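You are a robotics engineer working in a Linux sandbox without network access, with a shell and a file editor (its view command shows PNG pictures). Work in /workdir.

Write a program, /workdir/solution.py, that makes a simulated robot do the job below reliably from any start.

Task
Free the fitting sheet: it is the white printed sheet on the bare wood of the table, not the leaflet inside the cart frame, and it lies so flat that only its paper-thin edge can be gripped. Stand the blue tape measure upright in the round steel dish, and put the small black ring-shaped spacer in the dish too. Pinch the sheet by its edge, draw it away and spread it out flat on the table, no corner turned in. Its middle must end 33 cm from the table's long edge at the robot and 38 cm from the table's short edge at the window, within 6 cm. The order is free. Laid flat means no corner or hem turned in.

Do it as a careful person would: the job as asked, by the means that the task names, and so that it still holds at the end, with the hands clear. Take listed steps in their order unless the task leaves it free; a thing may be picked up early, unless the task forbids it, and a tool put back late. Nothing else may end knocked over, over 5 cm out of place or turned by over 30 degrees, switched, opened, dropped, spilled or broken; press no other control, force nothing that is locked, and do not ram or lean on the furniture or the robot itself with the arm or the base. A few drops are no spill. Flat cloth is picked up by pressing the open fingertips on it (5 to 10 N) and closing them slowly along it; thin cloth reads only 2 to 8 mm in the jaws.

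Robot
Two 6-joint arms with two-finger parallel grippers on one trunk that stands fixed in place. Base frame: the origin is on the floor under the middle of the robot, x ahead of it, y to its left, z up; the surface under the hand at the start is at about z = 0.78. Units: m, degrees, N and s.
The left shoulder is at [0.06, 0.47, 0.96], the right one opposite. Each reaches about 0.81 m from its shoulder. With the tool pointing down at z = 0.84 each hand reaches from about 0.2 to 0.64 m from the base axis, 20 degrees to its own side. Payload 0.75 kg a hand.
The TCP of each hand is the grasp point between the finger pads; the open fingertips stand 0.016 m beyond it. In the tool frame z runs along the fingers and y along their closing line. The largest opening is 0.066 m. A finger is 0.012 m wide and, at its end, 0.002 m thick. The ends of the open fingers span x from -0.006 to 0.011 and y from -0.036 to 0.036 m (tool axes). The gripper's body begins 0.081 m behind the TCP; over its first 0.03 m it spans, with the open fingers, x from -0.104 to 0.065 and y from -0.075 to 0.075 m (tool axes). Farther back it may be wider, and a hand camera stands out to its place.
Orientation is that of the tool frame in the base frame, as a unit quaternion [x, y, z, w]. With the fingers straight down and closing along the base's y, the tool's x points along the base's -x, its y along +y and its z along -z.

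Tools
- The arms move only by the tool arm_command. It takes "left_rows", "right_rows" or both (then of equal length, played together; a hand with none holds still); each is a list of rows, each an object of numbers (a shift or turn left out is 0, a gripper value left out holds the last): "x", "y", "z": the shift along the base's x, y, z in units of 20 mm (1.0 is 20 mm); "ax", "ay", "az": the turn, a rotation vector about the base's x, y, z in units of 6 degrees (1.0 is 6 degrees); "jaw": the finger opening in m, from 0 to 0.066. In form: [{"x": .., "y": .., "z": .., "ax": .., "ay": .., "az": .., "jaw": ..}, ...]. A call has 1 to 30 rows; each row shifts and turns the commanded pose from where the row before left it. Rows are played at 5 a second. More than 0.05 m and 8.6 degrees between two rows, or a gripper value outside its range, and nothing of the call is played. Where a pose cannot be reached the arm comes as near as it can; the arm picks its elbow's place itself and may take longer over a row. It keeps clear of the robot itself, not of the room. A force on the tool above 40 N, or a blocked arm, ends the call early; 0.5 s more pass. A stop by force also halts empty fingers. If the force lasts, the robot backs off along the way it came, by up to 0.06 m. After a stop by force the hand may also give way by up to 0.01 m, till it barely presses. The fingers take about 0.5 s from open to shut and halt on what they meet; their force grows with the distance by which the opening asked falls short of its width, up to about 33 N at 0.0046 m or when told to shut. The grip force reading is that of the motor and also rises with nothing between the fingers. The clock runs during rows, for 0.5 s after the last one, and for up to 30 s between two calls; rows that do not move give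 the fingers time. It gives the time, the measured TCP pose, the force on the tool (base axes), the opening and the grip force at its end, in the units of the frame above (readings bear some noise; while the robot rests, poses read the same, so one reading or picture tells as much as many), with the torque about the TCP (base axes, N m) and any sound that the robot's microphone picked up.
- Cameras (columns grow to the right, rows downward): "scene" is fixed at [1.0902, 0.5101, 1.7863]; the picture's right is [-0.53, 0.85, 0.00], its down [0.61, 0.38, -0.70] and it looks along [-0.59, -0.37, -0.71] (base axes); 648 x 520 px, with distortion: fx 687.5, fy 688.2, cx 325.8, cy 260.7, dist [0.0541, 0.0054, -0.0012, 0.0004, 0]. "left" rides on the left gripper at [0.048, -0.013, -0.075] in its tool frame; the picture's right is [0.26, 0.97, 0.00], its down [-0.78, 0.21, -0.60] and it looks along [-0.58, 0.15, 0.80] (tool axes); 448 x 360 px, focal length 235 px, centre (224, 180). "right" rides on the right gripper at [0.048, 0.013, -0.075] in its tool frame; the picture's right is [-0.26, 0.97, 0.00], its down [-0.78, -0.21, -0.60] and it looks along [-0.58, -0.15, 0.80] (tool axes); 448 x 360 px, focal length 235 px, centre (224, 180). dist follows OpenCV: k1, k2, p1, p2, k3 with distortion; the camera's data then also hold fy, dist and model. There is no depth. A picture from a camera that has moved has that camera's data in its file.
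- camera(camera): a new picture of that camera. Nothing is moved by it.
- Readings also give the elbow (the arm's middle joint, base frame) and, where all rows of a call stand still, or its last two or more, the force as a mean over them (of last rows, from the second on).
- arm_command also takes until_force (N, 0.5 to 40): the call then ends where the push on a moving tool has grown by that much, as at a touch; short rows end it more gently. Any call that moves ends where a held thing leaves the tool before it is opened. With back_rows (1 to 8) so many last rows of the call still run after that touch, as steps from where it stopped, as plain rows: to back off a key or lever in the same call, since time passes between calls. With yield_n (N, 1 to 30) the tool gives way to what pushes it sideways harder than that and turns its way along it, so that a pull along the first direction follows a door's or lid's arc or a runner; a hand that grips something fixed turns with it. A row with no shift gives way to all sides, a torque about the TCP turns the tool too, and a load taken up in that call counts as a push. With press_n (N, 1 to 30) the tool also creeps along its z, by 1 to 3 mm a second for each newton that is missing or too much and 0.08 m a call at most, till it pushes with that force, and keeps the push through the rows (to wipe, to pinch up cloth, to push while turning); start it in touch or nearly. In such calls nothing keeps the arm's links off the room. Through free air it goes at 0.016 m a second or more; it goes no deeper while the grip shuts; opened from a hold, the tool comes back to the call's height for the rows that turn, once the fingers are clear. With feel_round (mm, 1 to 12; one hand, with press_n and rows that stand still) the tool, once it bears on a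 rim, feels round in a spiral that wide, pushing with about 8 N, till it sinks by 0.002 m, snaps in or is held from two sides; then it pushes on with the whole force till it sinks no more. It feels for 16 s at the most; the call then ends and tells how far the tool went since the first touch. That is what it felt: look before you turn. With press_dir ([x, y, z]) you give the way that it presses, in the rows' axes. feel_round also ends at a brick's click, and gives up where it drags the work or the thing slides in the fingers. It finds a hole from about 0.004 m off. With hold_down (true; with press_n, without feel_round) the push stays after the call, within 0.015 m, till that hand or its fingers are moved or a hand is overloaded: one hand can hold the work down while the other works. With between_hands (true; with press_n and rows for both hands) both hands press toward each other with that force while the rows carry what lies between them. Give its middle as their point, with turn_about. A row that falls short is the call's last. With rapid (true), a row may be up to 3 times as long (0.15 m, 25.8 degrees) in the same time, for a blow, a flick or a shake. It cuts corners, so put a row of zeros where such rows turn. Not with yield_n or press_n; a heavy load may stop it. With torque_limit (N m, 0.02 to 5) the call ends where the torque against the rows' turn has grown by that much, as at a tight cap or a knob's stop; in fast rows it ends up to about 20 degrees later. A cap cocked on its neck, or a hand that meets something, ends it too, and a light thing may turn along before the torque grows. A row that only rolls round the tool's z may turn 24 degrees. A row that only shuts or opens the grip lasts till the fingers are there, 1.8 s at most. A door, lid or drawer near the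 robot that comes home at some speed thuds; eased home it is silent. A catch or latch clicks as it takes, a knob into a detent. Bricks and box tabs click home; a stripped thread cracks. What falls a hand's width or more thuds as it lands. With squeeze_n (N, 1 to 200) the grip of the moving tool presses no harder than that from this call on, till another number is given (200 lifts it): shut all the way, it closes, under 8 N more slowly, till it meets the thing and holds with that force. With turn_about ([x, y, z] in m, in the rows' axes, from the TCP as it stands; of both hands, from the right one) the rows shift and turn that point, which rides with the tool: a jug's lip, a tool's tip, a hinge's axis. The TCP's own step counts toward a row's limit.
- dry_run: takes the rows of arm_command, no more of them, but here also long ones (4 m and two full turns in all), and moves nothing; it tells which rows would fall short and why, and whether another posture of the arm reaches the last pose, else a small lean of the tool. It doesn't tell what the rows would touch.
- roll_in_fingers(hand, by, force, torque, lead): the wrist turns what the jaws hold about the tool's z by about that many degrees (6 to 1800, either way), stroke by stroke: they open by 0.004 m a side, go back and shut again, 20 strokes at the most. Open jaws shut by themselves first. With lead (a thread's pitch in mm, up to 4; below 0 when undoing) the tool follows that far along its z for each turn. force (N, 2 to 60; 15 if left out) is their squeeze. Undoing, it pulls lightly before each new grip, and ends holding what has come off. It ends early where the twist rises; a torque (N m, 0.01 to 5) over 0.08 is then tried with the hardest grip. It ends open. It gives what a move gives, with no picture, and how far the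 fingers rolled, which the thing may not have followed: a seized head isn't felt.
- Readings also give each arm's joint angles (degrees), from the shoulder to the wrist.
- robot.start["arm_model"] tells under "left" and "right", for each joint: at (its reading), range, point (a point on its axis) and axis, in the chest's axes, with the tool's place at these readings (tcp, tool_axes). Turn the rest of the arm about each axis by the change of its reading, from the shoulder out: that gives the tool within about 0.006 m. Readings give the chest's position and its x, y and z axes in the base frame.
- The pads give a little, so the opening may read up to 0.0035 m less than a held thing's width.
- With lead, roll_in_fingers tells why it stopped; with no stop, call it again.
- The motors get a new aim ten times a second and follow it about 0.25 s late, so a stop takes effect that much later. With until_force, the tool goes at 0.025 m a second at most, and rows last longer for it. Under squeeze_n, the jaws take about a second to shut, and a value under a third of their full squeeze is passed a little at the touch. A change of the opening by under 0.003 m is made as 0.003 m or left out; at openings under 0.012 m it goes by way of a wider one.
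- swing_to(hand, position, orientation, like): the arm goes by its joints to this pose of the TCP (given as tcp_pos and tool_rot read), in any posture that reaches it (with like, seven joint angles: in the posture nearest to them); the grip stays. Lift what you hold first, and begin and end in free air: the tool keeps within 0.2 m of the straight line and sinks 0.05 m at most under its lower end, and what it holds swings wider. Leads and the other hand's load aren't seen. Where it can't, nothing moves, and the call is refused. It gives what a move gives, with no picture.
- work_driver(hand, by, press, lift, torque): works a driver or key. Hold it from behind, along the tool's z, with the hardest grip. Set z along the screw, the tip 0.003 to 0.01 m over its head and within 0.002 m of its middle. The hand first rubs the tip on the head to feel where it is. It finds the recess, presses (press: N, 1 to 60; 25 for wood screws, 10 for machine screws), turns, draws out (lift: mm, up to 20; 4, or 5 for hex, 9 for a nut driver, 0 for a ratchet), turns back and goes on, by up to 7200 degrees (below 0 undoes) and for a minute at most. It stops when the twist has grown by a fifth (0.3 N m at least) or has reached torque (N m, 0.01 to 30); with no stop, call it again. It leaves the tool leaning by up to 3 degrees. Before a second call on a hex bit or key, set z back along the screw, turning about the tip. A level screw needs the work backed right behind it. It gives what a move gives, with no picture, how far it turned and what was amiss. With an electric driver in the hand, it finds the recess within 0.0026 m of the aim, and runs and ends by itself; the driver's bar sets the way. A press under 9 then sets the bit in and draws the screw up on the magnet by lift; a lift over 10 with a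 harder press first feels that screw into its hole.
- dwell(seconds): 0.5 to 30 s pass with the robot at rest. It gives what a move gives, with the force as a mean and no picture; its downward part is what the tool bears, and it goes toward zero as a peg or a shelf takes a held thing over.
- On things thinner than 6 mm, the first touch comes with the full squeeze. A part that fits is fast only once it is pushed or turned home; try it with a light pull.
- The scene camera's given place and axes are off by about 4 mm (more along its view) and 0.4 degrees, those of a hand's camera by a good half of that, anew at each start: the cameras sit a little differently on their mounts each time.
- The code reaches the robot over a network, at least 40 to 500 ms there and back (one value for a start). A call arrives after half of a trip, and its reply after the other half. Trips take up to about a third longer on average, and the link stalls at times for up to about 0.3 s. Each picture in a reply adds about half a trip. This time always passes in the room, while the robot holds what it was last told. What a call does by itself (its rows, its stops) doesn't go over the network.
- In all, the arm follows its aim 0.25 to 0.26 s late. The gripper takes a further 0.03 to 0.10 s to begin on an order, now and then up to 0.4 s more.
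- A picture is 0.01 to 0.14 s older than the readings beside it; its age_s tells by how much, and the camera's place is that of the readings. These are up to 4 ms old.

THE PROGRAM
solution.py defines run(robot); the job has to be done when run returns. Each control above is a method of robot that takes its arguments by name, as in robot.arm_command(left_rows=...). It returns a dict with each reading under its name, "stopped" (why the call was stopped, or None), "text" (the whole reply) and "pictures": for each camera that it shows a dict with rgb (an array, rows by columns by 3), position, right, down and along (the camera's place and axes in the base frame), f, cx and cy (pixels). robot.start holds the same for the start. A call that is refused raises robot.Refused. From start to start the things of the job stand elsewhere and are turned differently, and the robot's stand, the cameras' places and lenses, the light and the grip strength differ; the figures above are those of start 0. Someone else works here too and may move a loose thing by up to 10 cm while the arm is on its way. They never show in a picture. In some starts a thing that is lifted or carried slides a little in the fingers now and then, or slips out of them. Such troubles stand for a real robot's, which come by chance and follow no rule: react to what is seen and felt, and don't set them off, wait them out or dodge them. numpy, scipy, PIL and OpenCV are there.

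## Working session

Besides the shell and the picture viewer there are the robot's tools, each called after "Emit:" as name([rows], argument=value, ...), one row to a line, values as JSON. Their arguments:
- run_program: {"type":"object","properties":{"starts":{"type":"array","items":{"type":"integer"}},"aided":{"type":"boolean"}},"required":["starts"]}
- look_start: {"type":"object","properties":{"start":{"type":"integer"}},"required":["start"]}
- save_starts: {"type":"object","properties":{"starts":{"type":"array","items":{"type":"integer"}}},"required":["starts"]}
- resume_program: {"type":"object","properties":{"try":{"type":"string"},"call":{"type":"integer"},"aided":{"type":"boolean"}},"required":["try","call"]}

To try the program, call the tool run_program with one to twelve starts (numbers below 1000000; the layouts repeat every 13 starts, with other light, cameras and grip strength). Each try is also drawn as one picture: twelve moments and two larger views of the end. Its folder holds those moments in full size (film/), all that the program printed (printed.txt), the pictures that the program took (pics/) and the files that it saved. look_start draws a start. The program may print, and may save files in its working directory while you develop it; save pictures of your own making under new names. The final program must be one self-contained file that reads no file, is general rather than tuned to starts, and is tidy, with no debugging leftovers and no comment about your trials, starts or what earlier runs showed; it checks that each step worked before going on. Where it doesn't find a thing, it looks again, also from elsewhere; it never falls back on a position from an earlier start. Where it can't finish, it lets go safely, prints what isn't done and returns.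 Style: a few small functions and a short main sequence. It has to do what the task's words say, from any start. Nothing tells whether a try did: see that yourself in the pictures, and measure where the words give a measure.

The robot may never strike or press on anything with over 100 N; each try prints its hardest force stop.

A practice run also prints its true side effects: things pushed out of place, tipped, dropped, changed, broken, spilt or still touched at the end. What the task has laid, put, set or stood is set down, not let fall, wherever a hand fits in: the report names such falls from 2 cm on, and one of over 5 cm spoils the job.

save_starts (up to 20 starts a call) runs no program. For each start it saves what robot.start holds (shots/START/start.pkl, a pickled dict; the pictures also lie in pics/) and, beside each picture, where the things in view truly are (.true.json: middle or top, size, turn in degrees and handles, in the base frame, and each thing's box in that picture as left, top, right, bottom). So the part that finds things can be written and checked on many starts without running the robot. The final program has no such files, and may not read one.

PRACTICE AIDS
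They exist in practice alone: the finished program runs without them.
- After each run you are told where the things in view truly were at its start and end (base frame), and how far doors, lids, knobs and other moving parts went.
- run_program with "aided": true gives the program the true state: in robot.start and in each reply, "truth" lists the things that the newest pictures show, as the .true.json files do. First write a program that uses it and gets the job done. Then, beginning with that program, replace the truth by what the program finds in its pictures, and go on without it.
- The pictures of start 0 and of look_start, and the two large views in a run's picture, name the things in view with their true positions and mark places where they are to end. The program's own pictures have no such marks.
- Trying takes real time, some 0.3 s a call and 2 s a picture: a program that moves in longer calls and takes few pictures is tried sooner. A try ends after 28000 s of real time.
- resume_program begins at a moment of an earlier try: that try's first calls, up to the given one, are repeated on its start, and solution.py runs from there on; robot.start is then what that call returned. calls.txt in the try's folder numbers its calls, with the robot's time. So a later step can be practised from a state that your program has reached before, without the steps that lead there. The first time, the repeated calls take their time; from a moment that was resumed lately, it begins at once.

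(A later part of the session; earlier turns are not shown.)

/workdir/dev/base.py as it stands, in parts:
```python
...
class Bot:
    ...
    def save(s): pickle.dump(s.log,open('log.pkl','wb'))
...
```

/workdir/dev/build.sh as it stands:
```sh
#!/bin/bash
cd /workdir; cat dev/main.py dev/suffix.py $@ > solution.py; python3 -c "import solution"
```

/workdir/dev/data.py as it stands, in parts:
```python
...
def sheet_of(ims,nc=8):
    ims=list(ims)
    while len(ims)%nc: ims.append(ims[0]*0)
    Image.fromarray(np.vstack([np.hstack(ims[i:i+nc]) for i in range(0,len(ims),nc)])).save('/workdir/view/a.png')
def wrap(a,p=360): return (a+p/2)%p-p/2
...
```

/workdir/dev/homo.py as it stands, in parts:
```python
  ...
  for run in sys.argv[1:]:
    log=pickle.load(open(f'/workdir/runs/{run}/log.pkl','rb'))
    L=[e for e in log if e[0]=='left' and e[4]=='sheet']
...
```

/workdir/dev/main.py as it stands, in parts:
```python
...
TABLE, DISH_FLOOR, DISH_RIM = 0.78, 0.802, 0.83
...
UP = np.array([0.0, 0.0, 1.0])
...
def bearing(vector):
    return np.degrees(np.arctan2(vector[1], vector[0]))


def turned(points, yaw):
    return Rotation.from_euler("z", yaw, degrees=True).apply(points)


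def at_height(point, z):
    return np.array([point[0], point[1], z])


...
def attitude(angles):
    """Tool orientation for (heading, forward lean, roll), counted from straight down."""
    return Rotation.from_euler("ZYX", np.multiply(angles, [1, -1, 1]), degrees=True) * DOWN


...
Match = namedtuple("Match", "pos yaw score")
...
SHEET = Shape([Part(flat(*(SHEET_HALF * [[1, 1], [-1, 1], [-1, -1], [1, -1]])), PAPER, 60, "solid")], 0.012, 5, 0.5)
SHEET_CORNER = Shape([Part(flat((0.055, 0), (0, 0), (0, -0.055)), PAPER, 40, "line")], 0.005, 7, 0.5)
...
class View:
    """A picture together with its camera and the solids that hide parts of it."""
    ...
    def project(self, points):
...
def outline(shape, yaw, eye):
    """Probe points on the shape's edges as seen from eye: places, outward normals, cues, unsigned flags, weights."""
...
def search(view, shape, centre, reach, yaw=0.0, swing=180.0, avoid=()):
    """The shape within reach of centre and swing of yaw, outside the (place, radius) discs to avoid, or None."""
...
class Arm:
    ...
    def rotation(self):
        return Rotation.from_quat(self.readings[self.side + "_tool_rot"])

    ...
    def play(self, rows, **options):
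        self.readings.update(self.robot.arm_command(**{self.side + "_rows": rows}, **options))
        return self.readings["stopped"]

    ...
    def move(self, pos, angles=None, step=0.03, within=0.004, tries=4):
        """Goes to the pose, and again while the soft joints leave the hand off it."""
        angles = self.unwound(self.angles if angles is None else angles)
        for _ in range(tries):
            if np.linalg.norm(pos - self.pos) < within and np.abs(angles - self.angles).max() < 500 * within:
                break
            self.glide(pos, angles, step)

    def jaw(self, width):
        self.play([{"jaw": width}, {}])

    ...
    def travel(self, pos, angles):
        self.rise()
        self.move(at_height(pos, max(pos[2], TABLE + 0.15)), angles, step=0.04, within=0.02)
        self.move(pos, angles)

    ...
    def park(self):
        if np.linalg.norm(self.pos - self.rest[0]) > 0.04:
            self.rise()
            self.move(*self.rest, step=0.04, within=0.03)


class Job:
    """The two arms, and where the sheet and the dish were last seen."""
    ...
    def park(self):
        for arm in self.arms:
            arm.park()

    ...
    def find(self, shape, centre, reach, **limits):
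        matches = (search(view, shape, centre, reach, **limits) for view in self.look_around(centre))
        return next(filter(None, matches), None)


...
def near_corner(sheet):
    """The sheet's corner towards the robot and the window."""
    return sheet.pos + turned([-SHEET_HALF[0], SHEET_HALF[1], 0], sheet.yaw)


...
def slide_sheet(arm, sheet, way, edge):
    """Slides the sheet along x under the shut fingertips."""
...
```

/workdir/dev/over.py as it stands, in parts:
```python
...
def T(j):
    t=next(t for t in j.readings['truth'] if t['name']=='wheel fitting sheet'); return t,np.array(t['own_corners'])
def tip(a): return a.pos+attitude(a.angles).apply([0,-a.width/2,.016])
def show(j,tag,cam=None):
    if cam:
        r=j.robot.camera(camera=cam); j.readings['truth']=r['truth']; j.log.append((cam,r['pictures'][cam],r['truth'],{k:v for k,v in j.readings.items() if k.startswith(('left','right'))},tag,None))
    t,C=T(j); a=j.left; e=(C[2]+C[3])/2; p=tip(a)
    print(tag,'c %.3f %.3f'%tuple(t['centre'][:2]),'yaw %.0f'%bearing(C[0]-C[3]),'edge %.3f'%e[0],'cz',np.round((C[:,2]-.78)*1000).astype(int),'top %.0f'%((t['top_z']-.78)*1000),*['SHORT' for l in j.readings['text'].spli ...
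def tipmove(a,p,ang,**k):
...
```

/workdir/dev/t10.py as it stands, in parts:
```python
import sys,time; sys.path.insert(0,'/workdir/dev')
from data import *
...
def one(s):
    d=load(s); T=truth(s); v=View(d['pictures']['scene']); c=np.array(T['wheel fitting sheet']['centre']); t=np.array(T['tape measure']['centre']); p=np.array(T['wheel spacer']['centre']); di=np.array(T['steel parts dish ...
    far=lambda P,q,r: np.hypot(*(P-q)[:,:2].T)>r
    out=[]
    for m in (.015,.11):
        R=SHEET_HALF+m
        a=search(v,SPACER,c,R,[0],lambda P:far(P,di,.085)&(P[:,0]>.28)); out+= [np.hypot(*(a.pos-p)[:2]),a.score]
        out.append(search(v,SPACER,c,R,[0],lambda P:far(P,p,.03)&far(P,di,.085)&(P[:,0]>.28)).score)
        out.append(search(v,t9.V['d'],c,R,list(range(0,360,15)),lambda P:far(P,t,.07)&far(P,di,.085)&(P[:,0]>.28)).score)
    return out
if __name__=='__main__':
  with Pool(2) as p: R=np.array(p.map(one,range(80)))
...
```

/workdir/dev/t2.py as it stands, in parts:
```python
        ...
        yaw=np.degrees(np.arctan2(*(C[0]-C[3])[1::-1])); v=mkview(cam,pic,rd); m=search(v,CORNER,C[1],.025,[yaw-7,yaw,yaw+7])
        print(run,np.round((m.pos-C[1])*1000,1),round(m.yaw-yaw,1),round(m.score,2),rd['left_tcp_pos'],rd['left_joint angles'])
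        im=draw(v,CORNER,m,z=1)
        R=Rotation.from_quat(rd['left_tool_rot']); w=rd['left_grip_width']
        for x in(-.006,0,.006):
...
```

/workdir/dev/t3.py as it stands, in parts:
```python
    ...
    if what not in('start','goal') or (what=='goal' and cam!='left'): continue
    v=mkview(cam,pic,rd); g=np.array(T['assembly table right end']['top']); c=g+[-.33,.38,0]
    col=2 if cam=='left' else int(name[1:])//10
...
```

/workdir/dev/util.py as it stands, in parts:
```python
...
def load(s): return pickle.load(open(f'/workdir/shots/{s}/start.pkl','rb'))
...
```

View /workdir/runs/052_start1/film.png

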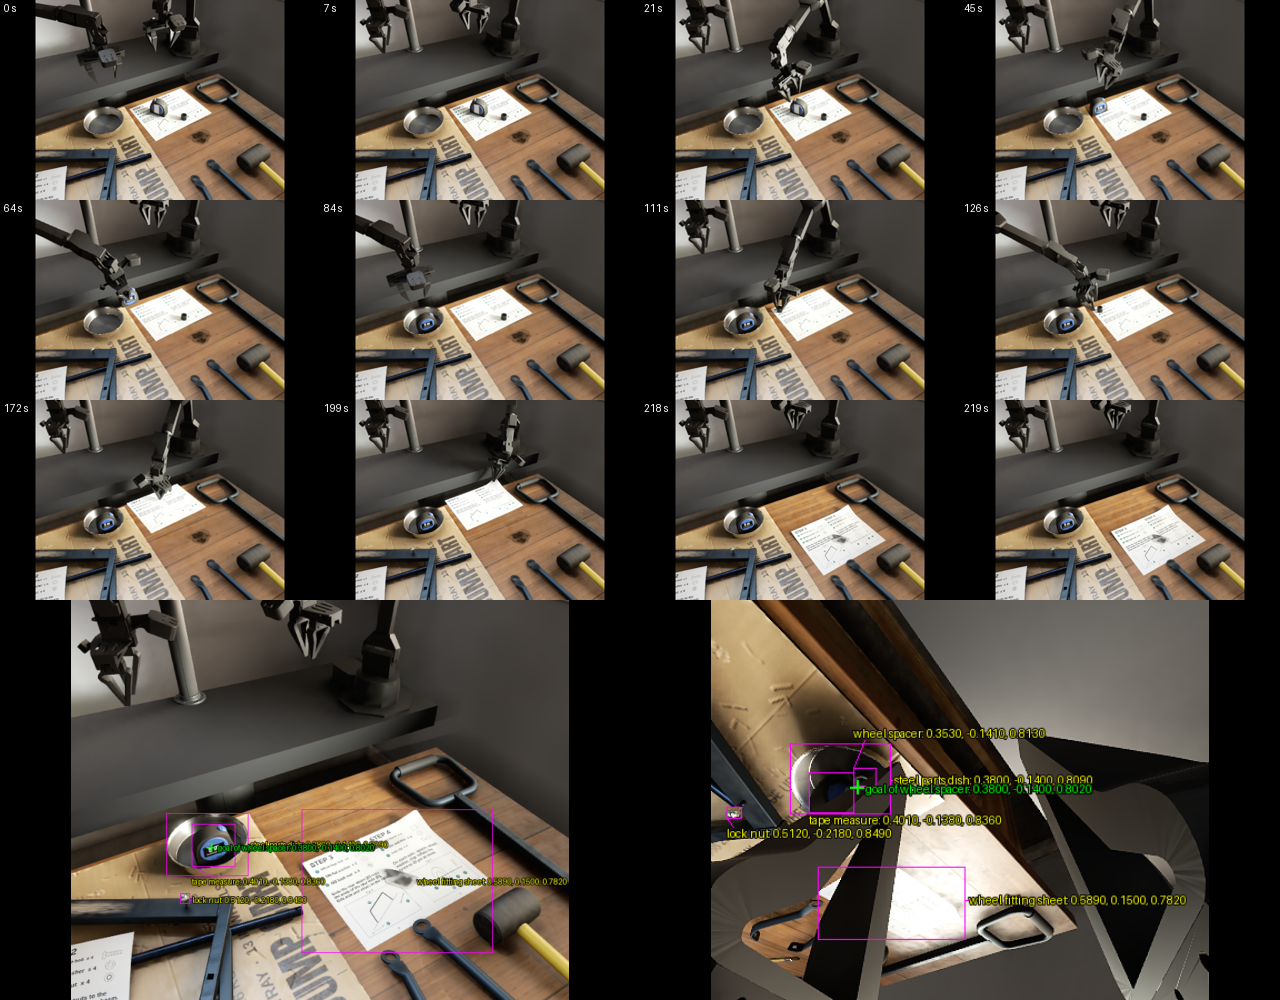

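```bash
cd /workdir; cat runs/052_start1/events.txt | cut -c1-90; echo; sed -n 1,75p runs/052_start4/events.txt | cut -c1-90
```

```text
3 6 see 0 SHEET [0.419, 0.129] 4 0.86 
4 6 see 1 DISH [0.384, -0.147] 0 0.73 
5 6 see 2 tape measure [0.407, 0.078] -143 0.79 
6 6 see 3 spacer [0.488, 0.151] 0 0.85 
6 6 >stow tape measure
7 6 see 4 DISH [0.383, -0.147] 0 0.73 
8 6 see 5 spacer [0.488, 0.151] 0 0.84 
9 6 see 6 tape measure [0.407, 0.079] -144 0.79 
9 6 >hover left tape measure
16 19 see 7 tape measure [0.4, 0.082] 30 0.72 
16 19 <hover True [0.368, 0.053, 0.889] 0.066
16 19 >grasp left tape measure
22 27 <grasp True [0.397, 0.081, 0.825] 0.0318
22 27 >pass_on left tape measure
29 36 >set_down left
31 39 <set_down None [0.353, 0.015, 0.826] 0.0315
31 39 <pass_on None [0.353, 0.015, 0.826] 0.0315
37 47 see 8 DISH [0.383, -0.147] 0 0.71 
38 47 see 9 spacer [0.489, 0.152] 0 0.84 
39 47 see 10 tape measure [0.361, 0.006] 96 0.68 
39 47 >hover right tape measure
44 54 see 11 tape measure [0.351, 0.008] 93 0.75 
44 54 <hover True [0.368, -0.041, 0.894] 0.066
44 54 >grasp right tape measure
49 60 <grasp True [0.352, 0.006, 0.824] 0.0315
49 60 >put_in_dish tape measure
56 67 see 12 DISH [0.374, -0.137] 0 0.26 NO
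57 67 see 13 DISH [0.384, -0.147] 0 0.69 
57 67 >set_down right
61 73 <set_down None [0.4, -0.146, 0.845] 0.0315
61 73 <put_in_dish [0.396, -0.147, 0.802]
64 78 >seen_in_dish tape measure
69 84 see 14 DISH [0.381, -0.147] 0 0.62 
69 84 see 14 tape measure@dish [0.401, -0.127] 178 0.86 
69 84 <seen_in_dish True
69 84 <stow True
69 84 >stow spacer
71 87 see 15 DISH [0.384, -0.147] 0 0.73 
72 87 see 16 spacer [0.489, 0.152] 0 0.85 
72 87 >hover left spacer
77 93 see 17 spacer [0.485, 0.157] 0 0.85 
77 93 <hover True [0.464, 0.171, 0.85] 0.0657
77 93 >grasp left spacer
82 98 <grasp True [0.483, 0.157, 0.805] 0.0219
82 98 >pass_on left spacer
90 107 >set_down left
93 111 <set_down None [0.35, 0.018, 0.805] 0.0216
93 111 <pass_on None [0.35, 0.018, 0.805] 0.0216
99 119 see 18 DISH [0.384, -0.147] 0 0.74 
100 119 see 19 spacer [0.357, 0.015] 0 0.84 
100 119 >hover right spacer
105 124 see 20 spacer [0.354, 0.018] 0 0.74 
105 124 <hover True [0.342, -0.012, 0.852] 0.0657
105 124 >grasp right spacer
110 130 <grasp True [0.352, 0.017, 0.803] 0.0228
110 130 >put_in_dish spacer
117 137 see 21 DISH [0.385, -0.147] 0 0.44 
117 137 >set_down right
121 143 <set_down None [0.355, -0.146, 0.826] 0.0228
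121 143 <put_in_dish [0.352, -0.147, 0.802]
124 147 >seen_in_dish spacer
128 150 see 22 DISH [0.381, -0.147] 0 0.61 
128 150 see 22 spacer@dish [0.355, -0.147] 0 0.9 
128 150 <seen_in_dish True
128 150 <stow True
130 153 see 23 SHEET [0.423, 0.134] 4 0.86 
130 153 >find_table_corner
133 157 see 24 SHEET_CORNER [0.303, 0.274] 4 0.85 
133 157 see 24 TABLE_CORNER [0.283, 0.52] 0 0.81 
133 157 <find_table_corner [0.287, 0.515, 0.78]
135 161 see 25 SHEET [0.423, 0.134] 4 0.86 
135 161 >slide_sheet left
144 175 <slide_sheet None [0.312, 0.13, 0.836] 0.0
147 178 see 26 SHEET [0.365, 0.136] 3 0.88 
147 178 >pinch_corner left
152 187 see 27 SHEET_CORNER [0.241, 0.281] 4 0.93 
154 188 see 28 SHEET_CORNER [0.24, 0.281] 3 0.93 
157 191 see 29 SHEET_CORNER [0.238, 0.281] 3 0.93 
164 199 <pinch_corner True [0.257, 0.259, 0.816] 0.0018
164 199 >draw_sheet
165 199 see 32 SHEET [0.358, 0.132] 2 0.82 
168 202 see 33 SHEET [0.392, 0.121] -8 0.84 
170 204 see 34 SHEET [0.453, 0.13] -6 0.84 
172 205 see 35 SHEET [0.532, 0.154] 8 0.7 
174 208 <draw_sheet None
180 218 see 36 SHEET [0.591, 0.145] 1 0.82 
180 218 >lies_flat
181 218 see 37 SHEET_CORNER [0.472, 0.291] -1 0.76 
181 218 see 37 SHEET_CORNER [0.485, 0.0] 91 0.89 
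181 218 see 37 SHEET_CORNER [0.705, 0.004] 182 0.83 
181 218 see 37 SHEET_CORNER [0.696, 0.287] 272 0.84 
181 218 <lies_flat True

3 6 see 0 SHEET [0.416, 0.188] 4 0.75 
4 6 see 1 DISH [0.382, -0.088] 0 0.6 
5 6 see 2 tape measure [0.487, 0.214] 74 0.81 
6 6 see 3 spacer [0.473, 0.066] 0 0.9 
6 6 >stow spacer
7 6 see 4 DISH [0.382, -0.088] 0 0.6 
8 6 see 5 tape measure [0.486, 0.214] 75 0.81 
9 6 see 6 spacer [0.473, 0.066] 0 0.9 
9 6 >hover left spacer
14 19 see 7 spacer [0.474, 0.049] 0 0.78 
19 24 see 8 spacer [0.473, 0.05] 0 0.81 
19 24 <hover True [0.452, 0.072, 0.852] 0.0661
19 24 >grasp left spacer
24 31 <grasp True [0.473, 0.05, 0.807] 0.0213
24 31 >pass_on left spacer
29 38 >set_down left
33 44 <set_down None [0.345, 0.078, 0.806] 0.0213
33 44 <pass_on None [0.345, 0.078, 0.806] 0.0213
39 52 see 9 DISH [0.382, -0.088] 0 0.6 
40 52 see 10 tape measure [0.48, 0.211] 75 0.82 
41 52 see 11 spacer [0.333, 0.094] 0 0.9 
41 52 >hover right spacer
46 61 see 12 spacer [0.336, 0.086] 0 0.79 
46 61 <hover True [0.321, 0.065, 0.852] 0.0661
46 61 >grasp right spacer
51 68 <grasp True [0.337, 0.087, 0.807] 0.0227
51 68 >put_in_dish spacer
58 77 see 13 DISH [0.383, -0.094] 0 0.49 
58 77 >set_down right
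62 84 <set_down None [0.351, -0.094, 0.83] 0.0224
62 84 <put_in_dish [0.35, -0.094, 0.802]
65 89 >seen_in_dish spacer
70 94 see 14 DISH [0.383, -0.095] 0 0.55 
70 94 see 14 spacer@dish [0.353, -0.099] 0 0.81 
70 94 <seen_in_dish True
70 94 <stow True
70 94 >stow tape measure
72 97 see 15 DISH [0.382, -0.088] 0 0.59 
73 97 see 16 tape measure [0.48, 0.21] 74 0.82 
73 97 >hover left tape measure
80 109 see 17 tape measure [0.484, 0.175] 68 0.66 
85 115 see 18 tape measure [0.484, 0.182] 70 0.58 
85 115 <hover True [0.5, 0.217, 0.893] 0.0661
85 115 >grasp left tape measure
89 121 <grasp True [0.483, 0.185, 0.824] 0.0325
89 121 >pass_on left tape measure
95 129 >set_down left
99 135 <set_down None [0.347, 0.08, 0.826] 0.0319
99 135 <pass_on None [0.347, 0.08, 0.826] 0.0319
104 141 see 19 DISH [0.382, -0.087] 0 0.6 
105 141 see 20 tape measure [0.343, 0.107] 96 0.86 
105 141 >hover left tape measure
110 150 see 21 tape measure [0.345, 0.078] -89 0.57 
116 157 see 22 tape measure [0.343, 0.079] -90 0.51 
116 157 <hover True [0.345, 0.123, 0.895] 0.0658
116 157 >grasp left tape measure
121 164 <grasp True [0.344, 0.079, 0.824] 0.0319
121 164 >pass_on left tape measure
123 167 >set_down left
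127 173 <set_down None [0.347, 0.078, 0.824] 0.0319
127 173 <pass_on None [0.347, 0.078, 0.824] 0.0319
133 180 see 23 DISH [0.382, -0.087] 0 0.6 
134 180 see 24 tape measure [0.343, 0.106] 95 0.85 
134 180 >hover left tape measure
139 189 see 25 tape measure [0.349, 0.077] -89 0.59 
145 195 see 26 tape measure [0.345, 0.078] -95 0.54 
145 195 <hover True [0.348, 0.122, 0.895] 0.0658
145 195 >grasp left tape measure
150 202 <grasp True [0.345, 0.08, 0.824] 0.0322
150 202 >pass_on left tape measure
154 207 >set_down left
158 213 <set_down None [0.345, 0.079, 0.825] 0.0316
158 213 <pass_on None [0.345, 0.079, 0.825] 0.0316
164 221 see 27 DISH [0.382, -0.087] 0 0.59 
165 221 see 28 tape measure [0.343, 0.106] 84 0.85 
```

```bash
cd /workdir; cat > dev/lg.py <<'E'
import sys,pickle,importlib; sys.path.insert(0,'/workdir/dev')
import numpy as np, cv2
from PIL import Image
import main as M
def shapes():
    S={k:v for k,v in vars(M).items() if isinstance(v,M.Shape)}
    for t in [v for v in vars(M).values() if isinstance(v,M.Thing)]: S[t.name]=t.shape; S[t.name+'@dish']=t.shape_in_dish
    return S
def log(run): return pickle.load(open(f'/workdir/runs/{run}/log.pkl','rb'))
def view(e): return M.View(e['picture'],e['hiding'])
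def label(im,t): im=im.copy(); cv2.putText(im,t,(2,14),0,.45,(255,255,0),1); return im
def sheet_of(ims,nc=4):
    ims=list(ims); nc=min(nc,len(ims))
    while len(ims)%nc: ims.append(ims[0]*0)
    Image.fromarray(np.vstack([np.hstack(ims[i:i+nc]) for i in range(0,len(ims),nc)])).save('/workdir/view/a.png')
def render(v,found=(),z=2,g=.7):
    im=cv2.resize((255*(v.picture['rgb']/255.)**g).astype(np.uint8),None,fx=z,fy=z,interpolation=cv2.INTER_CUBIC)
    for sh,m in found:
        m=M.Match(*m); o=M.outline(sh,m.yaw,v.eye-m.pos); P=(o[0]+m.pos)[o[4][:,0]>.05]
        for u,w in zip(*v.project(P)): cv2.circle(im,(int((u+.5)*z),int((w+.5)*z)),2,(0,255,0) if m.score>sh.enough else (255,0,0),-1)
    return im
def crop(v,im,pos,size,z=2,out=(448,360)):
    u,w=v.project(np.array(pos)); r=size*v.picture['f']/np.linalg.norm(pos-v.eye)*z
    return cv2.resize(cv2.getRectSubPix(im,(int(2*r),int(2*r*out[1]/out[0])),(float(u*z),float(w*z))),out,interpolation=cv2.INTER_AREA)
def tile(L,i,tag='',zoom=None,draw=True,out=(448,360)):
    S=shapes(); e=L['views'][i]; v=view(e); F=[(S[n],m) for k,n,m,*_ in L['finds'] if k==i and n in S]
    im=render(v,F if draw else ())
    if zoom and F: im=crop(v,im,F[-1][1][0],zoom,out=out)
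    elif 'dist' in e['picture']: im=crop(v,im,np.array([.47,.08,.78]),.38,out=out)
    else: im=cv2.resize(im,out,interpolation=cv2.INTER_AREA)
    return label(im,f"{tag}{i} c{e['call']} "+' '.join('%.2f'%m[2] for _,m in F))
def sheetline(e):
    t=e['truth'].get('wheel fitting sheet'); C=np.array(t['own_corners'])
    return 'c %.3f %.3f yaw %.0f'%(*t['centre'][:2],M.bearing(C[0]-C[3])),((C[:,2]-.78)*1000).round().astype(int).tolist(),'top %.0f'%((t['top_z']-.78)*1000),'C2',C[2,:2].tolist(),np.round(e['rd']['left_tcp_pos'],3).tolist(),e['rd']['left_grip_width']
if __name__=='__main__':
    ims=[]
    for a in sys.argv[1:]:
        run,sel=a.split(':',1); L=log(run)
        for i in np.atleast_1d(eval('np.r_[%s]'%sel)): ims.append(tile(L,int(i)%len(L['views']),run.replace('_start','/')+' '))
    sheet_of(ims,4 if len(ims)!=6 else 3)
E
python3 dev/lg.py 052_start1:24,27:38; python3 - <<'E'
import sys; sys.path.insert(0,'/workdir/dev')
from lg import *
for r in ('052_start1','052_start11'):
    L=log(r)
    for i,e in list(enumerate(L['views']))[-13:]: print(i,*sheetline(e))
E
grep -n -A12 ">put_in_dish tape" runs/052_start11/events.txt | head -20
```

```text
25 c 0.419 0.141 yaw 4 [0, 0, 0, 0] top 0 C2 [0.301, 0.275] [0.165, 0.194, 1.045] 0.0465
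26 c 0.360 0.143 yaw 3 [0, 0, -1, 0] top 0 C2 [0.244, 0.278] [0.164, 0.183, 1.062] 0.0
27 c 0.360 0.143 yaw 3 [0, 0, -1, 0] top 0 C2 [0.244, 0.278] [0.253, 0.284, 0.828] 0.0597
28 c 0.360 0.143 yaw 3 [0, 0, -1, 0] top 0 C2 [0.244, 0.278] [0.247, 0.289, 0.822] 0.0597
29 c 0.360 0.143 yaw 3 [0, 0, -1, 0] top 0 C2 [0.244, 0.278] [0.254, 0.272, 0.79] 0.0597
30 c 0.362 0.142 yaw 4 [0, 0, 1, 0] top 1 C2 [0.245, 0.276] [0.261, 0.258, 0.793] 0.0597
31 c 0.356 0.136 yaw 2 [0, 4, 44, 0] top 44 C2 [0.254, 0.259] [0.257, 0.259, 0.816] 0.0018
32 c 0.355 0.135 yaw 2 [0, 4, 44, 0] top 44 C2 [0.255, 0.259] [0.257, 0.259, 0.816] 0.0018
33 c 0.390 0.125 yaw -7 [0, 0, 40, 6] top 40 C2 [0.315, 0.264] [0.313, 0.263, 0.814] 0.0018
34 c 0.451 0.134 yaw -6 [0, 0, 40, 7] top 40 C2 [0.37, 0.27] [0.369, 0.269, 0.815] 0.0018
35 c 0.535 0.158 yaw 7 [0, 25, 38, 16] top 38 C2 [0.427, 0.274] [0.426, 0.273, 0.813] 0.0018
36 c 0.589 0.150 yaw 2 [0, 0, 26, 6] top 26 C2 [0.482, 0.284] [0.165, 0.191, 1.061] 0.0198
37 c 0.589 0.150 yaw 2 [0, 0, 26, 6] top 26 C2 [0.482, 0.284] [0.165, 0.191, 1.061] 0.0198
26 c 0.416 0.139 yaw 6 [0, 0, 0, 0] top 0 C2 [0.295, 0.27] [0.166, 0.193, 1.05] 0.0536
27 c 0.361 0.139 yaw 5 [0, 0, -1, 0] top 0 C2 [0.24, 0.271] [0.162, 0.184, 1.058] 0.0
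28 c 0.361 0.139 yaw 5 [0, 0, -1, 0] top 0 C2 [0.24, 0.271] [0.249, 0.286, 0.828] 0.06
29 c 0.361 0.139 yaw 5 [0, 0, -1, 0] top 0 C2 [0.24, 0.271] [0.258, 0.263, 0.823] 0.06
30 c 0.361 0.139 yaw 5 [0, 0, -1, 0] top 0 C2 [0.24, 0.271] [0.265, 0.248, 0.791] 0.06
31 c 0.361 0.139 yaw 5 [0, 0, -1, 0] top 0 C2 [0.24, 0.271] [0.282, 0.242, 0.791] 0.06
32 c 0.384 0.147 yaw 16 [0, 19, 26, 0] top 26 C2 [0.247, 0.244] [0.276, 0.244, 0.812] 0.0016
33 c 0.385 0.147 yaw 16 [0, 19, 26, 0] top 26 C2 [0.247, 0.244] [0.276, 0.244, 0.812] 0.0016
34 c 0.426 0.138 yaw 9 [0, 17, 27, 0] top 27 C2 [0.301, 0.251] [0.328, 0.251, 0.814] 0.0016
35 c 0.468 0.138 yaw 3 [0, 17, 27, 0] top 27 C2 [0.354, 0.261] [0.379, 0.261, 0.814] 0.0016
36 c 0.527 0.149 yaw 3 [0, 19, 28, 0] top 28 C2 [0.412, 0.272] [0.437, 0.273, 0.815] 0.0016
37 c 0.580 0.139 yaw 10 [0, 7, 2, 0] top 12 C2 [0.45, 0.26] [0.163, 0.19, 1.06] 0.0204
38 c 0.580 0.139 yaw 10 [0, 7, 2, 0] top 12 C2 [0.45, 0.26] [0.163, 0.19, 1.06] 0.0204
45:87 109 >put_in_dish tape measure
46-88 112 STOP ng left the tool; the commanded pose is now the measured one
47-90 114 <put_in_dish None
48-94 120 see 18 DISH [0.387, -0.137] 0 0.66 
49-95 120 see 19 tape measure [0.352, 0.015] 86 0.68 
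50-95 120 >hover right tape measure
51-100 128 see 20 tape measure [0.341, 0.016] 85 0.68 
52-100 128 <hover True [0.351, -0.031, 0.894] 0.066
53-100 128 >grasp right tape measure
54-105 134 <grasp True [0.341, 0.014, 0.824] 0.0316
55:105 134 >put_in_dish tape measure
56-112 142 see 21 DISH [0.382, -0.132] 0 0.3 NO
57-113 142 see 22 DISH [0.385, -0.137] 0 0.6 
58-113 142 >set_down right
59-118 149 <set_down None [0.398, -0.135, 0.845] 0.0316
60-118 149 <put_in_dish [0.397, -0.137, 0.802]
61-121 153 >seen_in_dish tape measure
62-128 161 see 23 DISH [0.38, -0.13] 0 0.69 
63-128 161 see 23 tape measure@dish [0.397, -0.143] -188 0.83 
64-128 161 <seen_in_dish True
```

View /workdir/view/a.png

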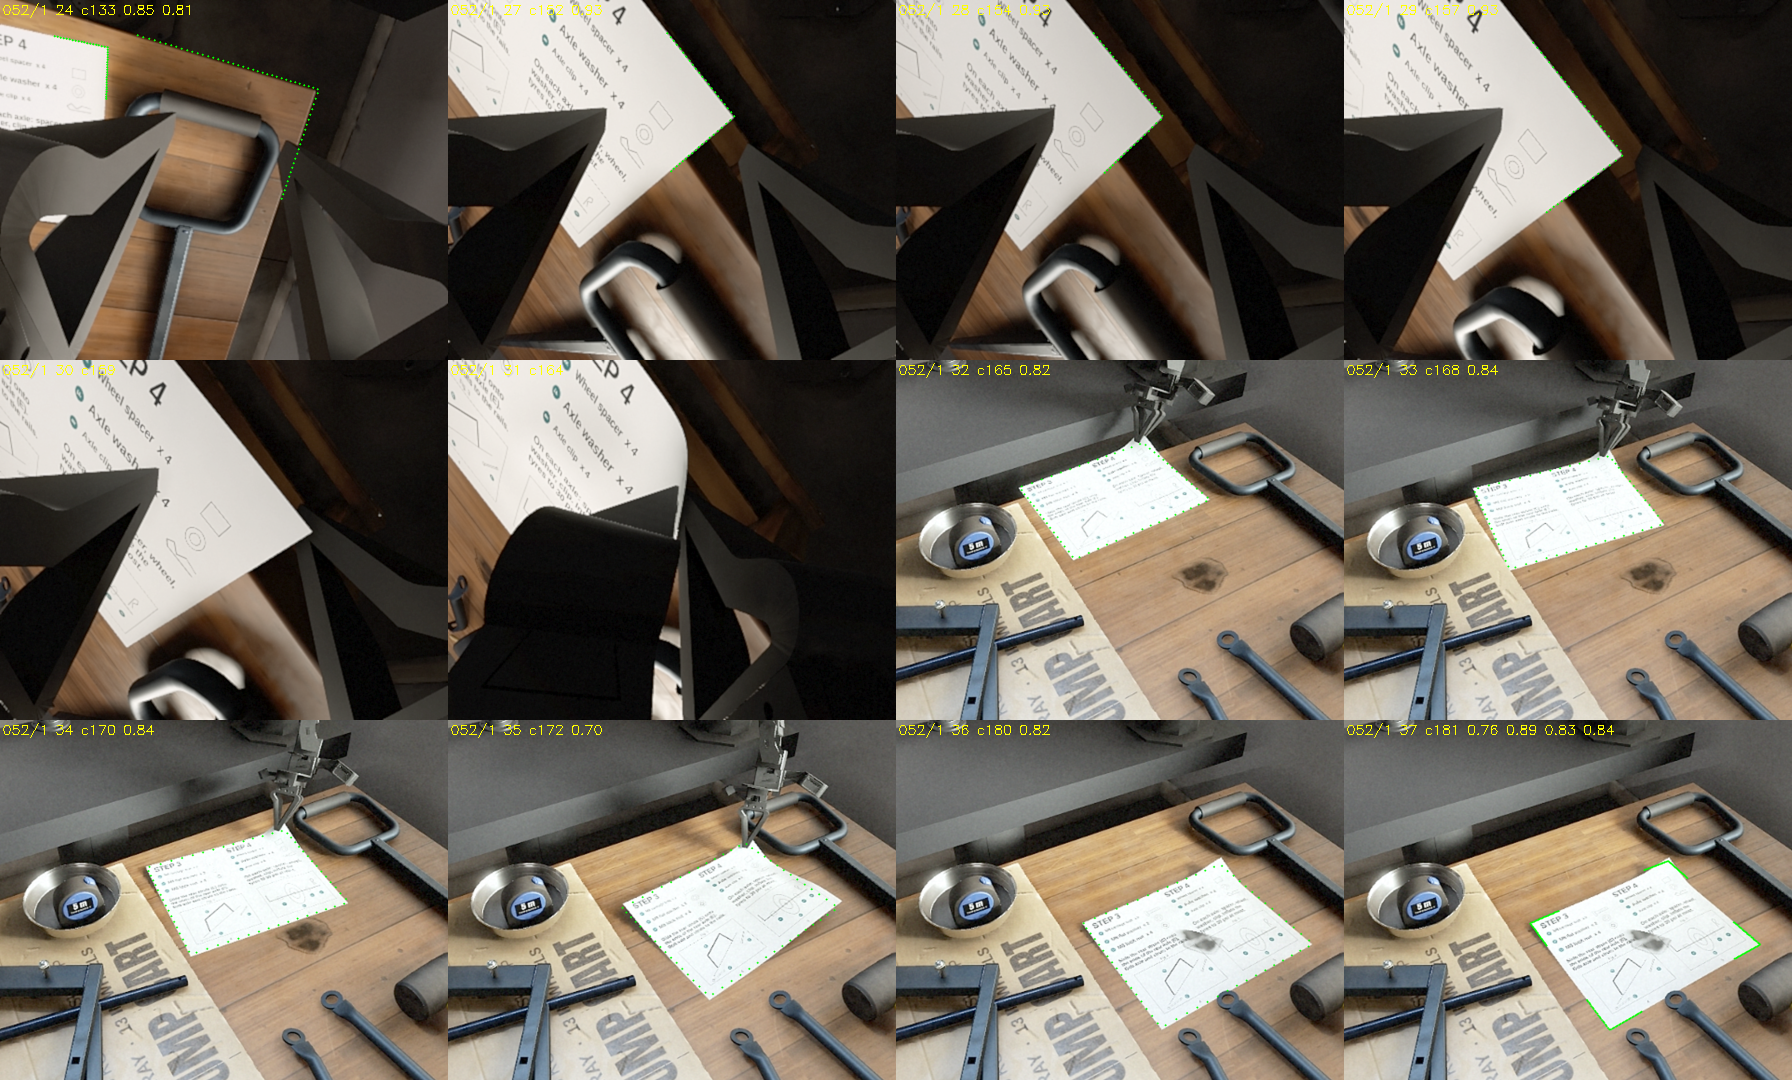

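```bash
cd /workdir; python3 dev/lg.py 052_start11:25,28:33,35,37 052_start1:12,14,21,22; tail -22 runs/052_start11/events.txt; cat dev/base.py | grep -A8 "def nextvar"
```

```text
134 171 see 26 SHEET [0.422, 0.144] 6 0.87 
134 171 >slide_sheet left
144 188 <slide_sheet None [0.32, 0.135, 0.839] 0.0
147 191 see 27 SHEET [0.366, 0.144] 5 0.89 
147 191 >pinch_corner left
153 200 see 28 SHEET_CORNER [0.253, 0.257] 17 0.93 
155 202 see 29 SHEET_CORNER [0.251, 0.258] 17 0.92 
158 205 see 30 SHEET_CORNER [0.259, 0.264] 18 0.92 
168 218 <pinch_corner True [0.276, 0.244, 0.812] 0.0016
168 218 >draw_sheet
169 218 see 33 SHEET [0.386, 0.156] 19 0.66 
172 221 see 34 SHEET [0.429, 0.147] 9 0.69 
174 223 see 35 SHEET [0.47, 0.146] 4 0.73 
176 225 see 36 SHEET [0.532, 0.158] 4 0.67 
179 229 <draw_sheet None
185 238 see 37 SHEET [0.585, 0.146] 10 0.83 
185 238 >lies_flat
186 238 see 38 SHEET_CORNER [0.452, 0.268] 13 0.88 
186 238 see 38 SHEET_CORNER [0.505, -0.016] 101 0.84 
186 238 see 38 SHEET_CORNER [0.719, 0.023] 190 0.83 
186 238 see 38 SHEET_CORNER [0.663, 0.309] 282 0.86 
186 238 <lies_flat True
def nextvar():
    f='/workdir/dev/queue.txt'; L=open(f).read().strip().split('\n'); open(f,'w').write('\n'.join(L[1:])+'\n'); print('VAR',L[0]); return eval('dict('+L[0]+')')
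def blunt(b):
    C=np.array(b.true('wheel fitting sheet')['own_corners']); d=C[0]+C[2]-C[3]-C[1]; return np.round(d*1000).astype(int)
```

View /workdir/view/a.png

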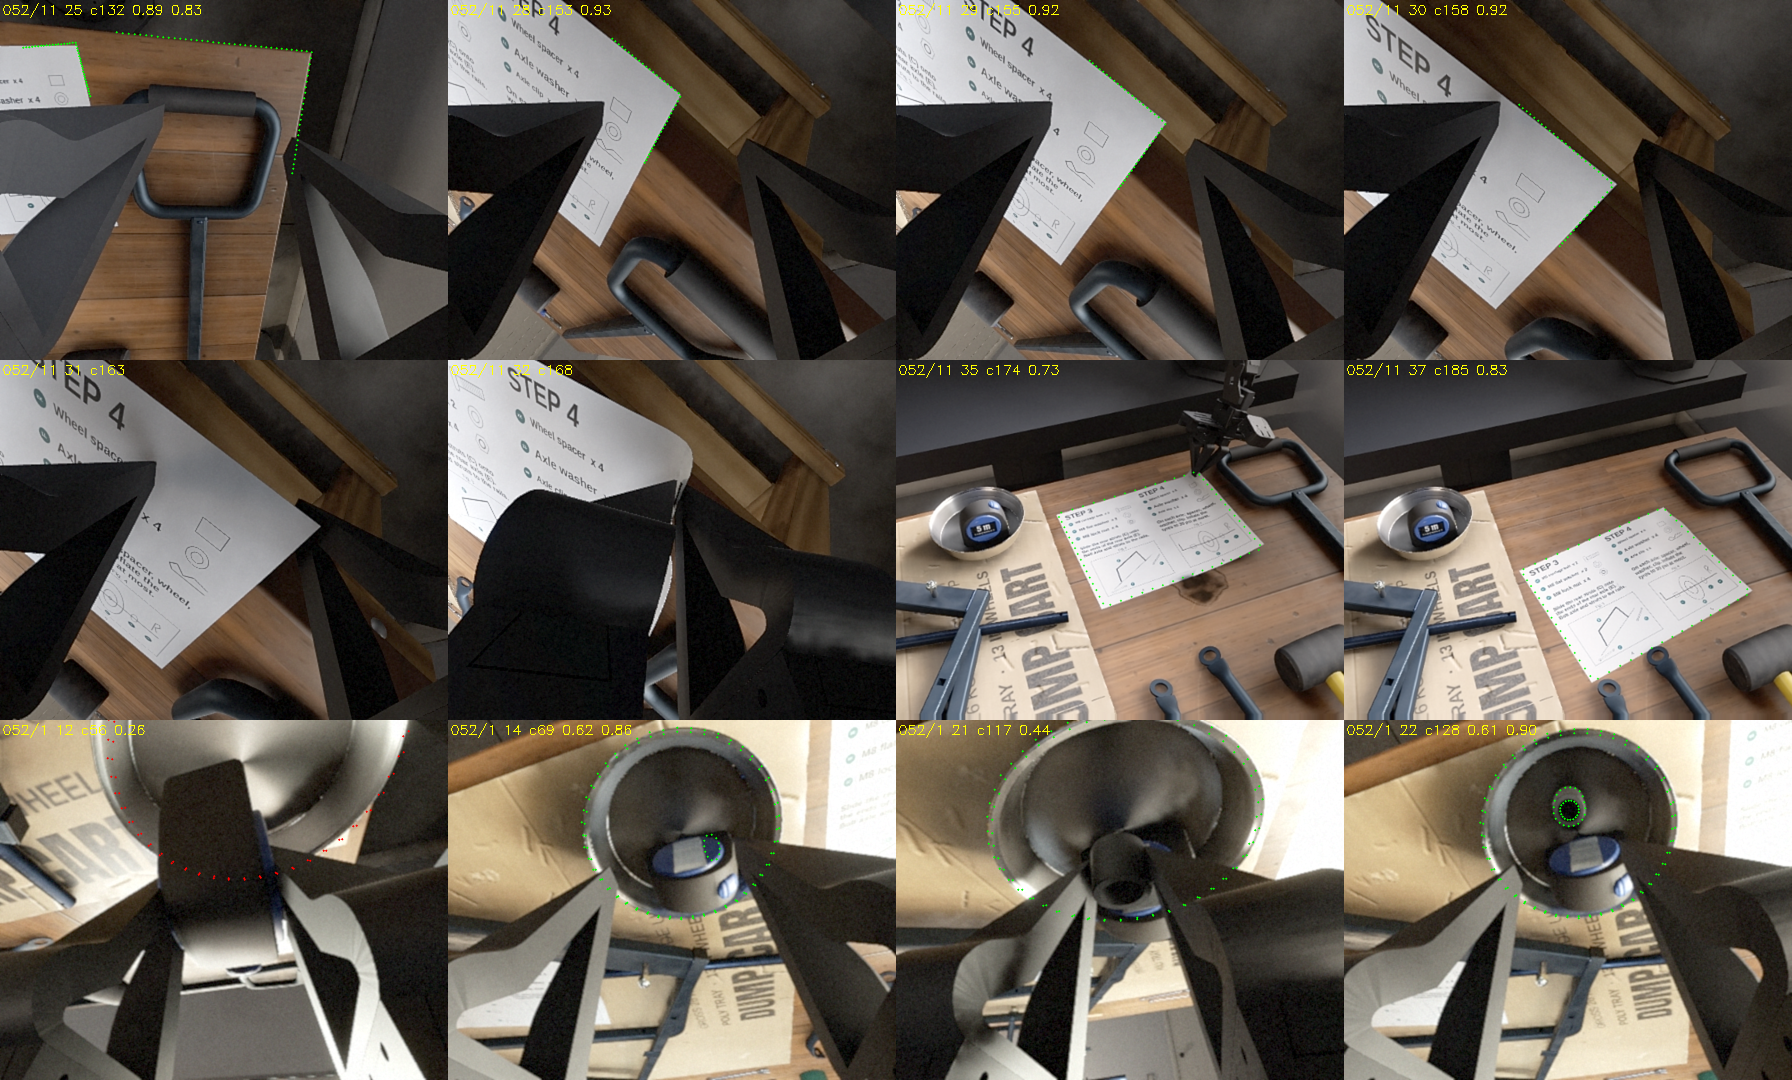

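```bash
cd /workdir; cat > dev/st.py <<'E'


def _nextvar():
    f='/workdir/dev/queue.txt'; L=open(f).read().strip().split('\n'); open(f,'w').write('\n'.join(L[1:])+'\n'); print('VAR',L[0]); return eval('dict('+L[0]+')')
def _show(tag,a):
    t=_S['truth']['wheel fitting sheet']; C=np.array(t['own_corners'])
    print(tag,'c %.3f %.3f y%.0f'%(*t['centre'][:2],bearing(C[0]-C[3])),((C[:,2]-.78)*1000).round().astype(int),'top %.0f'%((t['top_z']-.78)*1000),'h%.0f w%.1f'%(a.angles[0],a.width*1000))
def _pinch(arm,sheet,rel=14,side=.02,gap=-.003,roll=32,depth=.021,rises=(.004,.01,.01,.008),**k):
    angles, opening = np.array([sheet.yaw + rel, 0, -roll]), 0.06
    def place(corner, gap, depth):
        tool = attitude(angles)
        lower_tip = corner.pos + turned([side, gap, 0], corner.yaw) + tool.apply(UP) * depth
        return lower_tip - tool.apply([0, opening / 2, 0.016])
    corner = Match(near_corner(sheet), sheet.yaw, 0)
    arm.jaw(opening)
    arm.travel(place(corner, 0.015, -0.022), angles)
    for g,d in ((.015,-0.012),(.015,depth),(.007,depth),(gap,depth)):
        corner = search(arm.view(), SHEET_CORNER, corner.pos, 0.035 if d<0 else .012, corner.yaw, 14) or corner
        angles[0] = corner.yaw + rel
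        arm.move(place(corner, g, d), angles, step=0.008, within=0.002)
    arm.view()
    for width, rise in zip((0.04,0.024,0.012,0.0),rises):
        widths = np.linspace(arm.width, width, max(int((arm.width - width) / 0.0035), 1) + 1)[1:]
        if arm.play([{"jaw": float(w), "z": rise / len(widths) / 0.02} for w in widths] + [{}]):
            arm.jaw(width)
    arm.view()
    return arm.width > 0.0005
def _draw(job,aim,h=.034,yaw=4,legs=(.1,.25,.33,.5,1),low=.026,lim=7,**k):
    arm, sheet = job.left, job.sheet
    angles, height = arm.angles, TABLE + h
    arm.move(at_height(arm.pos, height), angles, step=0.008, tries=2)
    for part in legs:
        sheet = search(job.view(), SHEET, sheet.pos, 0.05, sheet.yaw, 20) or sheet; _show('leg',arm)
        turn = np.clip(yaw - sheet.yaw, -lim, lim)
        centre = arm.pos + turned(sheet.pos - arm.pos, turn)
        shift = (aim - centre) * [part,.7,0]
        angles[0] += turn
        arm.move(at_height(arm.pos + shift, height), angles, step=0.012, within=0.005, tries=2)
        sheet = Match(at_height(centre + shift, TABLE), sheet.yaw + turn, 0)
    job.view(); _show('there',arm)
    arm.move(at_height(arm.pos, TABLE + low), angles, step=0.005, within=0.003, tries=2)
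def _test(robot):
    job=Job(robot); job.left.readings.update(robot.dwell(seconds=.5)); v=_nextvar(); arm=job.left
    job.sheet=job.find(SHEET,np.array([.38,.14,.78]),.1,swing=20)
    T=_S['truth']; bias=at_height(job.sheet.pos-T['wheel fitting sheet']['centre'],0); goal=np.array(T['assembly table right end']['top'])+bias
    way=.28+bias[0]-v.get('over',.04)-near_corner(job.sheet)[0]
    if abs(way)>.008:
        slide_sheet(arm,job.sheet,way+.005,.28+bias[0]); job.sheet=job.find(SHEET,job.sheet.pos,.1,swing=20)
    _show('start',arm)
    if _pinch(arm,job.sheet,**v): _draw(job,goal+[v.get('dx',-.04),v.get('dy',.008),0],**v)
    arm.jaw(0.02); arm.move(arm.pos - 0.04 * arm.rotation.apply(UP), step=0.008, within=0.008, tries=2)
    job.park(); job.view(); _show('end',arm)
E
dev/build.sh dev/st.py; cat > dev/queue.txt <<'E'
rel=14,side=.02
rel=4,side=.02
rel=26,side=.014
E
```

```text
(no output)
```

Emit:
resume_program(try="052_start1", call=146, aided=true)

```text
start 1: the program ran to its end; ended at 222 s after 42 calls; force stops 0; side effects: none; picture: runs/053_start1/film.png
truly, at the start (base frame, m): tape measure middle [0.402, 0.086, 0.814], turned -147.0 degrees; parts dish top [0.38, -0.14, 0.802], turned 90.0 degrees; wheel spacer middle [0.484, 0.159, 0.791], turned -96.0 degrees; wheel fitting sheet middle [0.415, 0.135, 0.78], its own corners [[0.533, 0.001, 0.78], [0.513, 0.284, 0.78], [0.297, 0.269, 0.78], [0.317, -0.014, 0.78]], 100% lying open; assembly table right end top [0.61, 0.14, 0.78], turned 90.0 degrees; steel parts dish middle [0.38, -0.14, 0.809], turned 90.0 degrees; lock nut middle [0.512, -0.218, 0.849], turned 90.0 degrees
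truly, at the end (base frame, m): tape measure middle [0.401, -0.138, 0.836], turned 88.0 degrees; parts dish top [0.38, -0.14, 0.802], turned 90.0 degrees; wheel spacer middle [0.353, -0.141, 0.813], turned -177.0 degrees; wheel fitting sheet middle [0.586, 0.144, 0.781], its own corners [[0.709, 0.015, 0.785], [0.677, 0.298, 0.782], [0.464, 0.271, 0.798], [0.495, -0.009, 0.78]], 100% lying open; assembly table right end top [0.61, 0.14, 0.78], turned 90.0 degrees; steel parts dish middle [0.38, -0.14, 0.809], turned 90.0 degrees; lock nut middle [0.512, -0.218, 0.849], turned 90.0 degrees
VAR rel=14,side=.02
start c 0.360 0.143 y3 [ 0  0 -1  0] top 0 h-70 w0.0
leg c 0.354 0.136 y2 [ 0 19 47 -1] top 47 h20 w1.5
leg c 0.378 0.140 y3 [ 0 17 46  0] top 46 h21 w1.5
leg c 0.426 0.141 y3 [ 0 20 46  0] top 46 h22 w1.5
leg c 0.474 0.138 y2 [ 0 31 44  0] top 44 h22 w1.5
leg c 0.524 0.146 y3 [ 0 26 44  0] top 44 h22 w1.5
there c 0.575 0.145 y2 [ 0 37 42  0] top 42 h22 w1.5
end c 0.586 0.144 y6 [ 5  2 18  0] top 18 h-70 w19.8
 stops 0
```

Emit:
resume_program(try="052_start1", call=146, aided=true)

```text
start 1: the program ran to its end; ended at 220 s after 41 calls; force stops 0; side effects: none; picture: runs/054_start1/film.png
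truly, at the start (base frame, m): tape measure middle [0.402, 0.086, 0.814], turned -147.0 degrees; parts dish top [0.38, -0.14, 0.802], turned 90.0 degrees; wheel spacer middle [0.484, 0.159, 0.791], turned -96.0 degrees; wheel fitting sheet middle [0.415, 0.135, 0.78], its own corners [[0.533, 0.001, 0.78], [0.513, 0.284, 0.78], [0.297, 0.269, 0.78], [0.317, -0.014, 0.78]], 100% lying open; assembly table right end top [0.61, 0.14, 0.78], turned 90.0 degrees; steel parts dish middle [0.38, -0.14, 0.809], turned 90.0 degrees; lock nut middle [0.512, -0.218, 0.849], turned 90.0 degrees
truly, at the end (base frame, m): tape measure middle [0.401, -0.138, 0.836], turned 88.0 degrees; parts dish top [0.38, -0.14, 0.802], turned 90.0 degrees; wheel spacer middle [0.353, -0.141, 0.813], turned -177.0 degrees; wheel fitting sheet middle [0.583, 0.175, 0.78], its own corners [[0.742, 0.095, 0.78], [0.618, 0.35, 0.78], [0.424, 0.256, 0.78], [0.548, 0.0, 0.78]], 100% lying open; assembly table right end top [0.61, 0.14, 0.78], turned 90.0 degrees; steel parts dish middle [0.38, -0.14, 0.809], turned 90.0 degrees; lock nut middle [0.512, -0.218, 0.849], turned 90.0 degrees
VAR rel=4,side=.02
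start c 0.360 0.143 y3 [ 0  0 -1  0] top 0 h-70 w0.0
leg c 0.367 0.129 y8 [ 0 18 30  0] top 30 h8 w1.5
leg c 0.377 0.136 y2 [ 0 16 30  0] top 30 h2 w1.5
leg c 0.405 0.127 y-8 [ 0 37 29  0] top 37 h4 w1.5
leg c 0.488 0.156 y6 [  0 101  25   0] top 101 h10 w1.5
leg c 0.564 0.189 y26 [ 0 52 24  0] top 52 h9 w1.5
there c 0.583 0.175 y25 [ 0 43 25  0] top 43 h3 w1.5
end c 0.583 0.175 y26 [0 0 0 0] top 0 h-71 w19.5
 stops 0
```

Emit:
resume_program(try="052_start1", call=146, aided=true)

```text
start 1: the program ran to its end; ended at 221 s after 40 calls; force stops 0; side effects: none; picture: runs/055_start1/film.png
truly, at the start (base frame, m): tape measure middle [0.402, 0.086, 0.814], turned -147.0 degrees; parts dish top [0.38, -0.14, 0.802], turned 90.0 degrees; wheel spacer middle [0.484, 0.159, 0.791], turned -96.0 degrees; wheel fitting sheet middle [0.415, 0.135, 0.78], its own corners [[0.533, 0.001, 0.78], [0.513, 0.284, 0.78], [0.297, 0.269, 0.78], [0.317, -0.014, 0.78]], 100% lying open; assembly table right end top [0.61, 0.14, 0.78], turned 90.0 degrees; steel parts dish middle [0.38, -0.14, 0.809], turned 90.0 degrees; lock nut middle [0.512, -0.218, 0.849], turned 90.0 degrees
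truly, at the end (base frame, m): tape measure middle [0.401, -0.138, 0.836], turned 88.0 degrees; parts dish top [0.38, -0.14, 0.802], turned 90.0 degrees; wheel spacer middle [0.353, -0.141, 0.813], turned -177.0 degrees; wheel fitting sheet middle [0.558, 0.133, 0.78], its own corners [[0.655, -0.016, 0.78], [0.676, 0.267, 0.78], [0.461, 0.283, 0.783], [0.44, 0.0, 0.78]], 100% lying open; assembly table right end top [0.61, 0.14, 0.78], turned 90.0 degrees; steel parts dish middle [0.38, -0.14, 0.809], turned 90.0 degrees; lock nut middle [0.512, -0.218, 0.849], turned 90.0 degrees
VAR rel=26,side=.014
start c 0.360 0.143 y3 [ 0  0 -1  0] top 0 h-70 w0.0
leg c 0.375 0.143 y13 [ 0  4 41  0] top 41 h30 w1.8
leg c 0.381 0.139 y6 [ 0  5 39  0] top 39 h22 w1.8
leg c 0.425 0.143 y3 [ 0  8 39  0] top 39 h22 w1.8
leg c 0.475 0.145 y5 [ 0  7 39  0] top 39 h22 w1.8
leg c 0.527 0.147 y6 [ 0  6 38  1] top 38 h22 w1.8
there c 0.575 0.145 y4 [ 0  6 37  1] top 37 h21 w1.8
end c 0.558 0.133 y-4 [0 0 3 0] top 3 h-71 w20.1
 stops 0
```

```bash
cd /workdir; python3 dev/lg.py 053_start1:4,5,6,12 054_start1:4,5,6,10 055_start1:4,5,6,12; for r in 053 054 055; do grep CORNER runs/${r}_start1/events.txt; done
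```

```text
7 188 see 1 SHEET_CORNER [0.242, 0.282] 3 0.93 
9 189 see 2 SHEET_CORNER [0.242, 0.282] 3 0.93 
12 191 see 3 SHEET_CORNER [0.239, 0.28] 6 0.92 
15 193 see 4 SHEET_CORNER [0.239, 0.279] 6 0.86 
7 187 see 1 SHEET_CORNER [0.243, 0.282] 3 0.93 
10 189 see 2 SHEET_CORNER [0.242, 0.282] 3 0.93 
13 192 see 3 SHEET_CORNER [0.241, 0.281] 3 0.93 
15 193 see 4 SHEET_CORNER [0.241, 0.28] 4 0.88 
7 188 see 1 SHEET_CORNER [0.241, 0.281] 4 0.93 
9 189 see 2 SHEET_CORNER [0.241, 0.282] 3 0.93 
12 192 see 3 SHEET_CORNER [0.239, 0.28] 4 0.9 
14 193 see 4 SHEET_CORNER [0.239, 0.28] 4 0.85 
```

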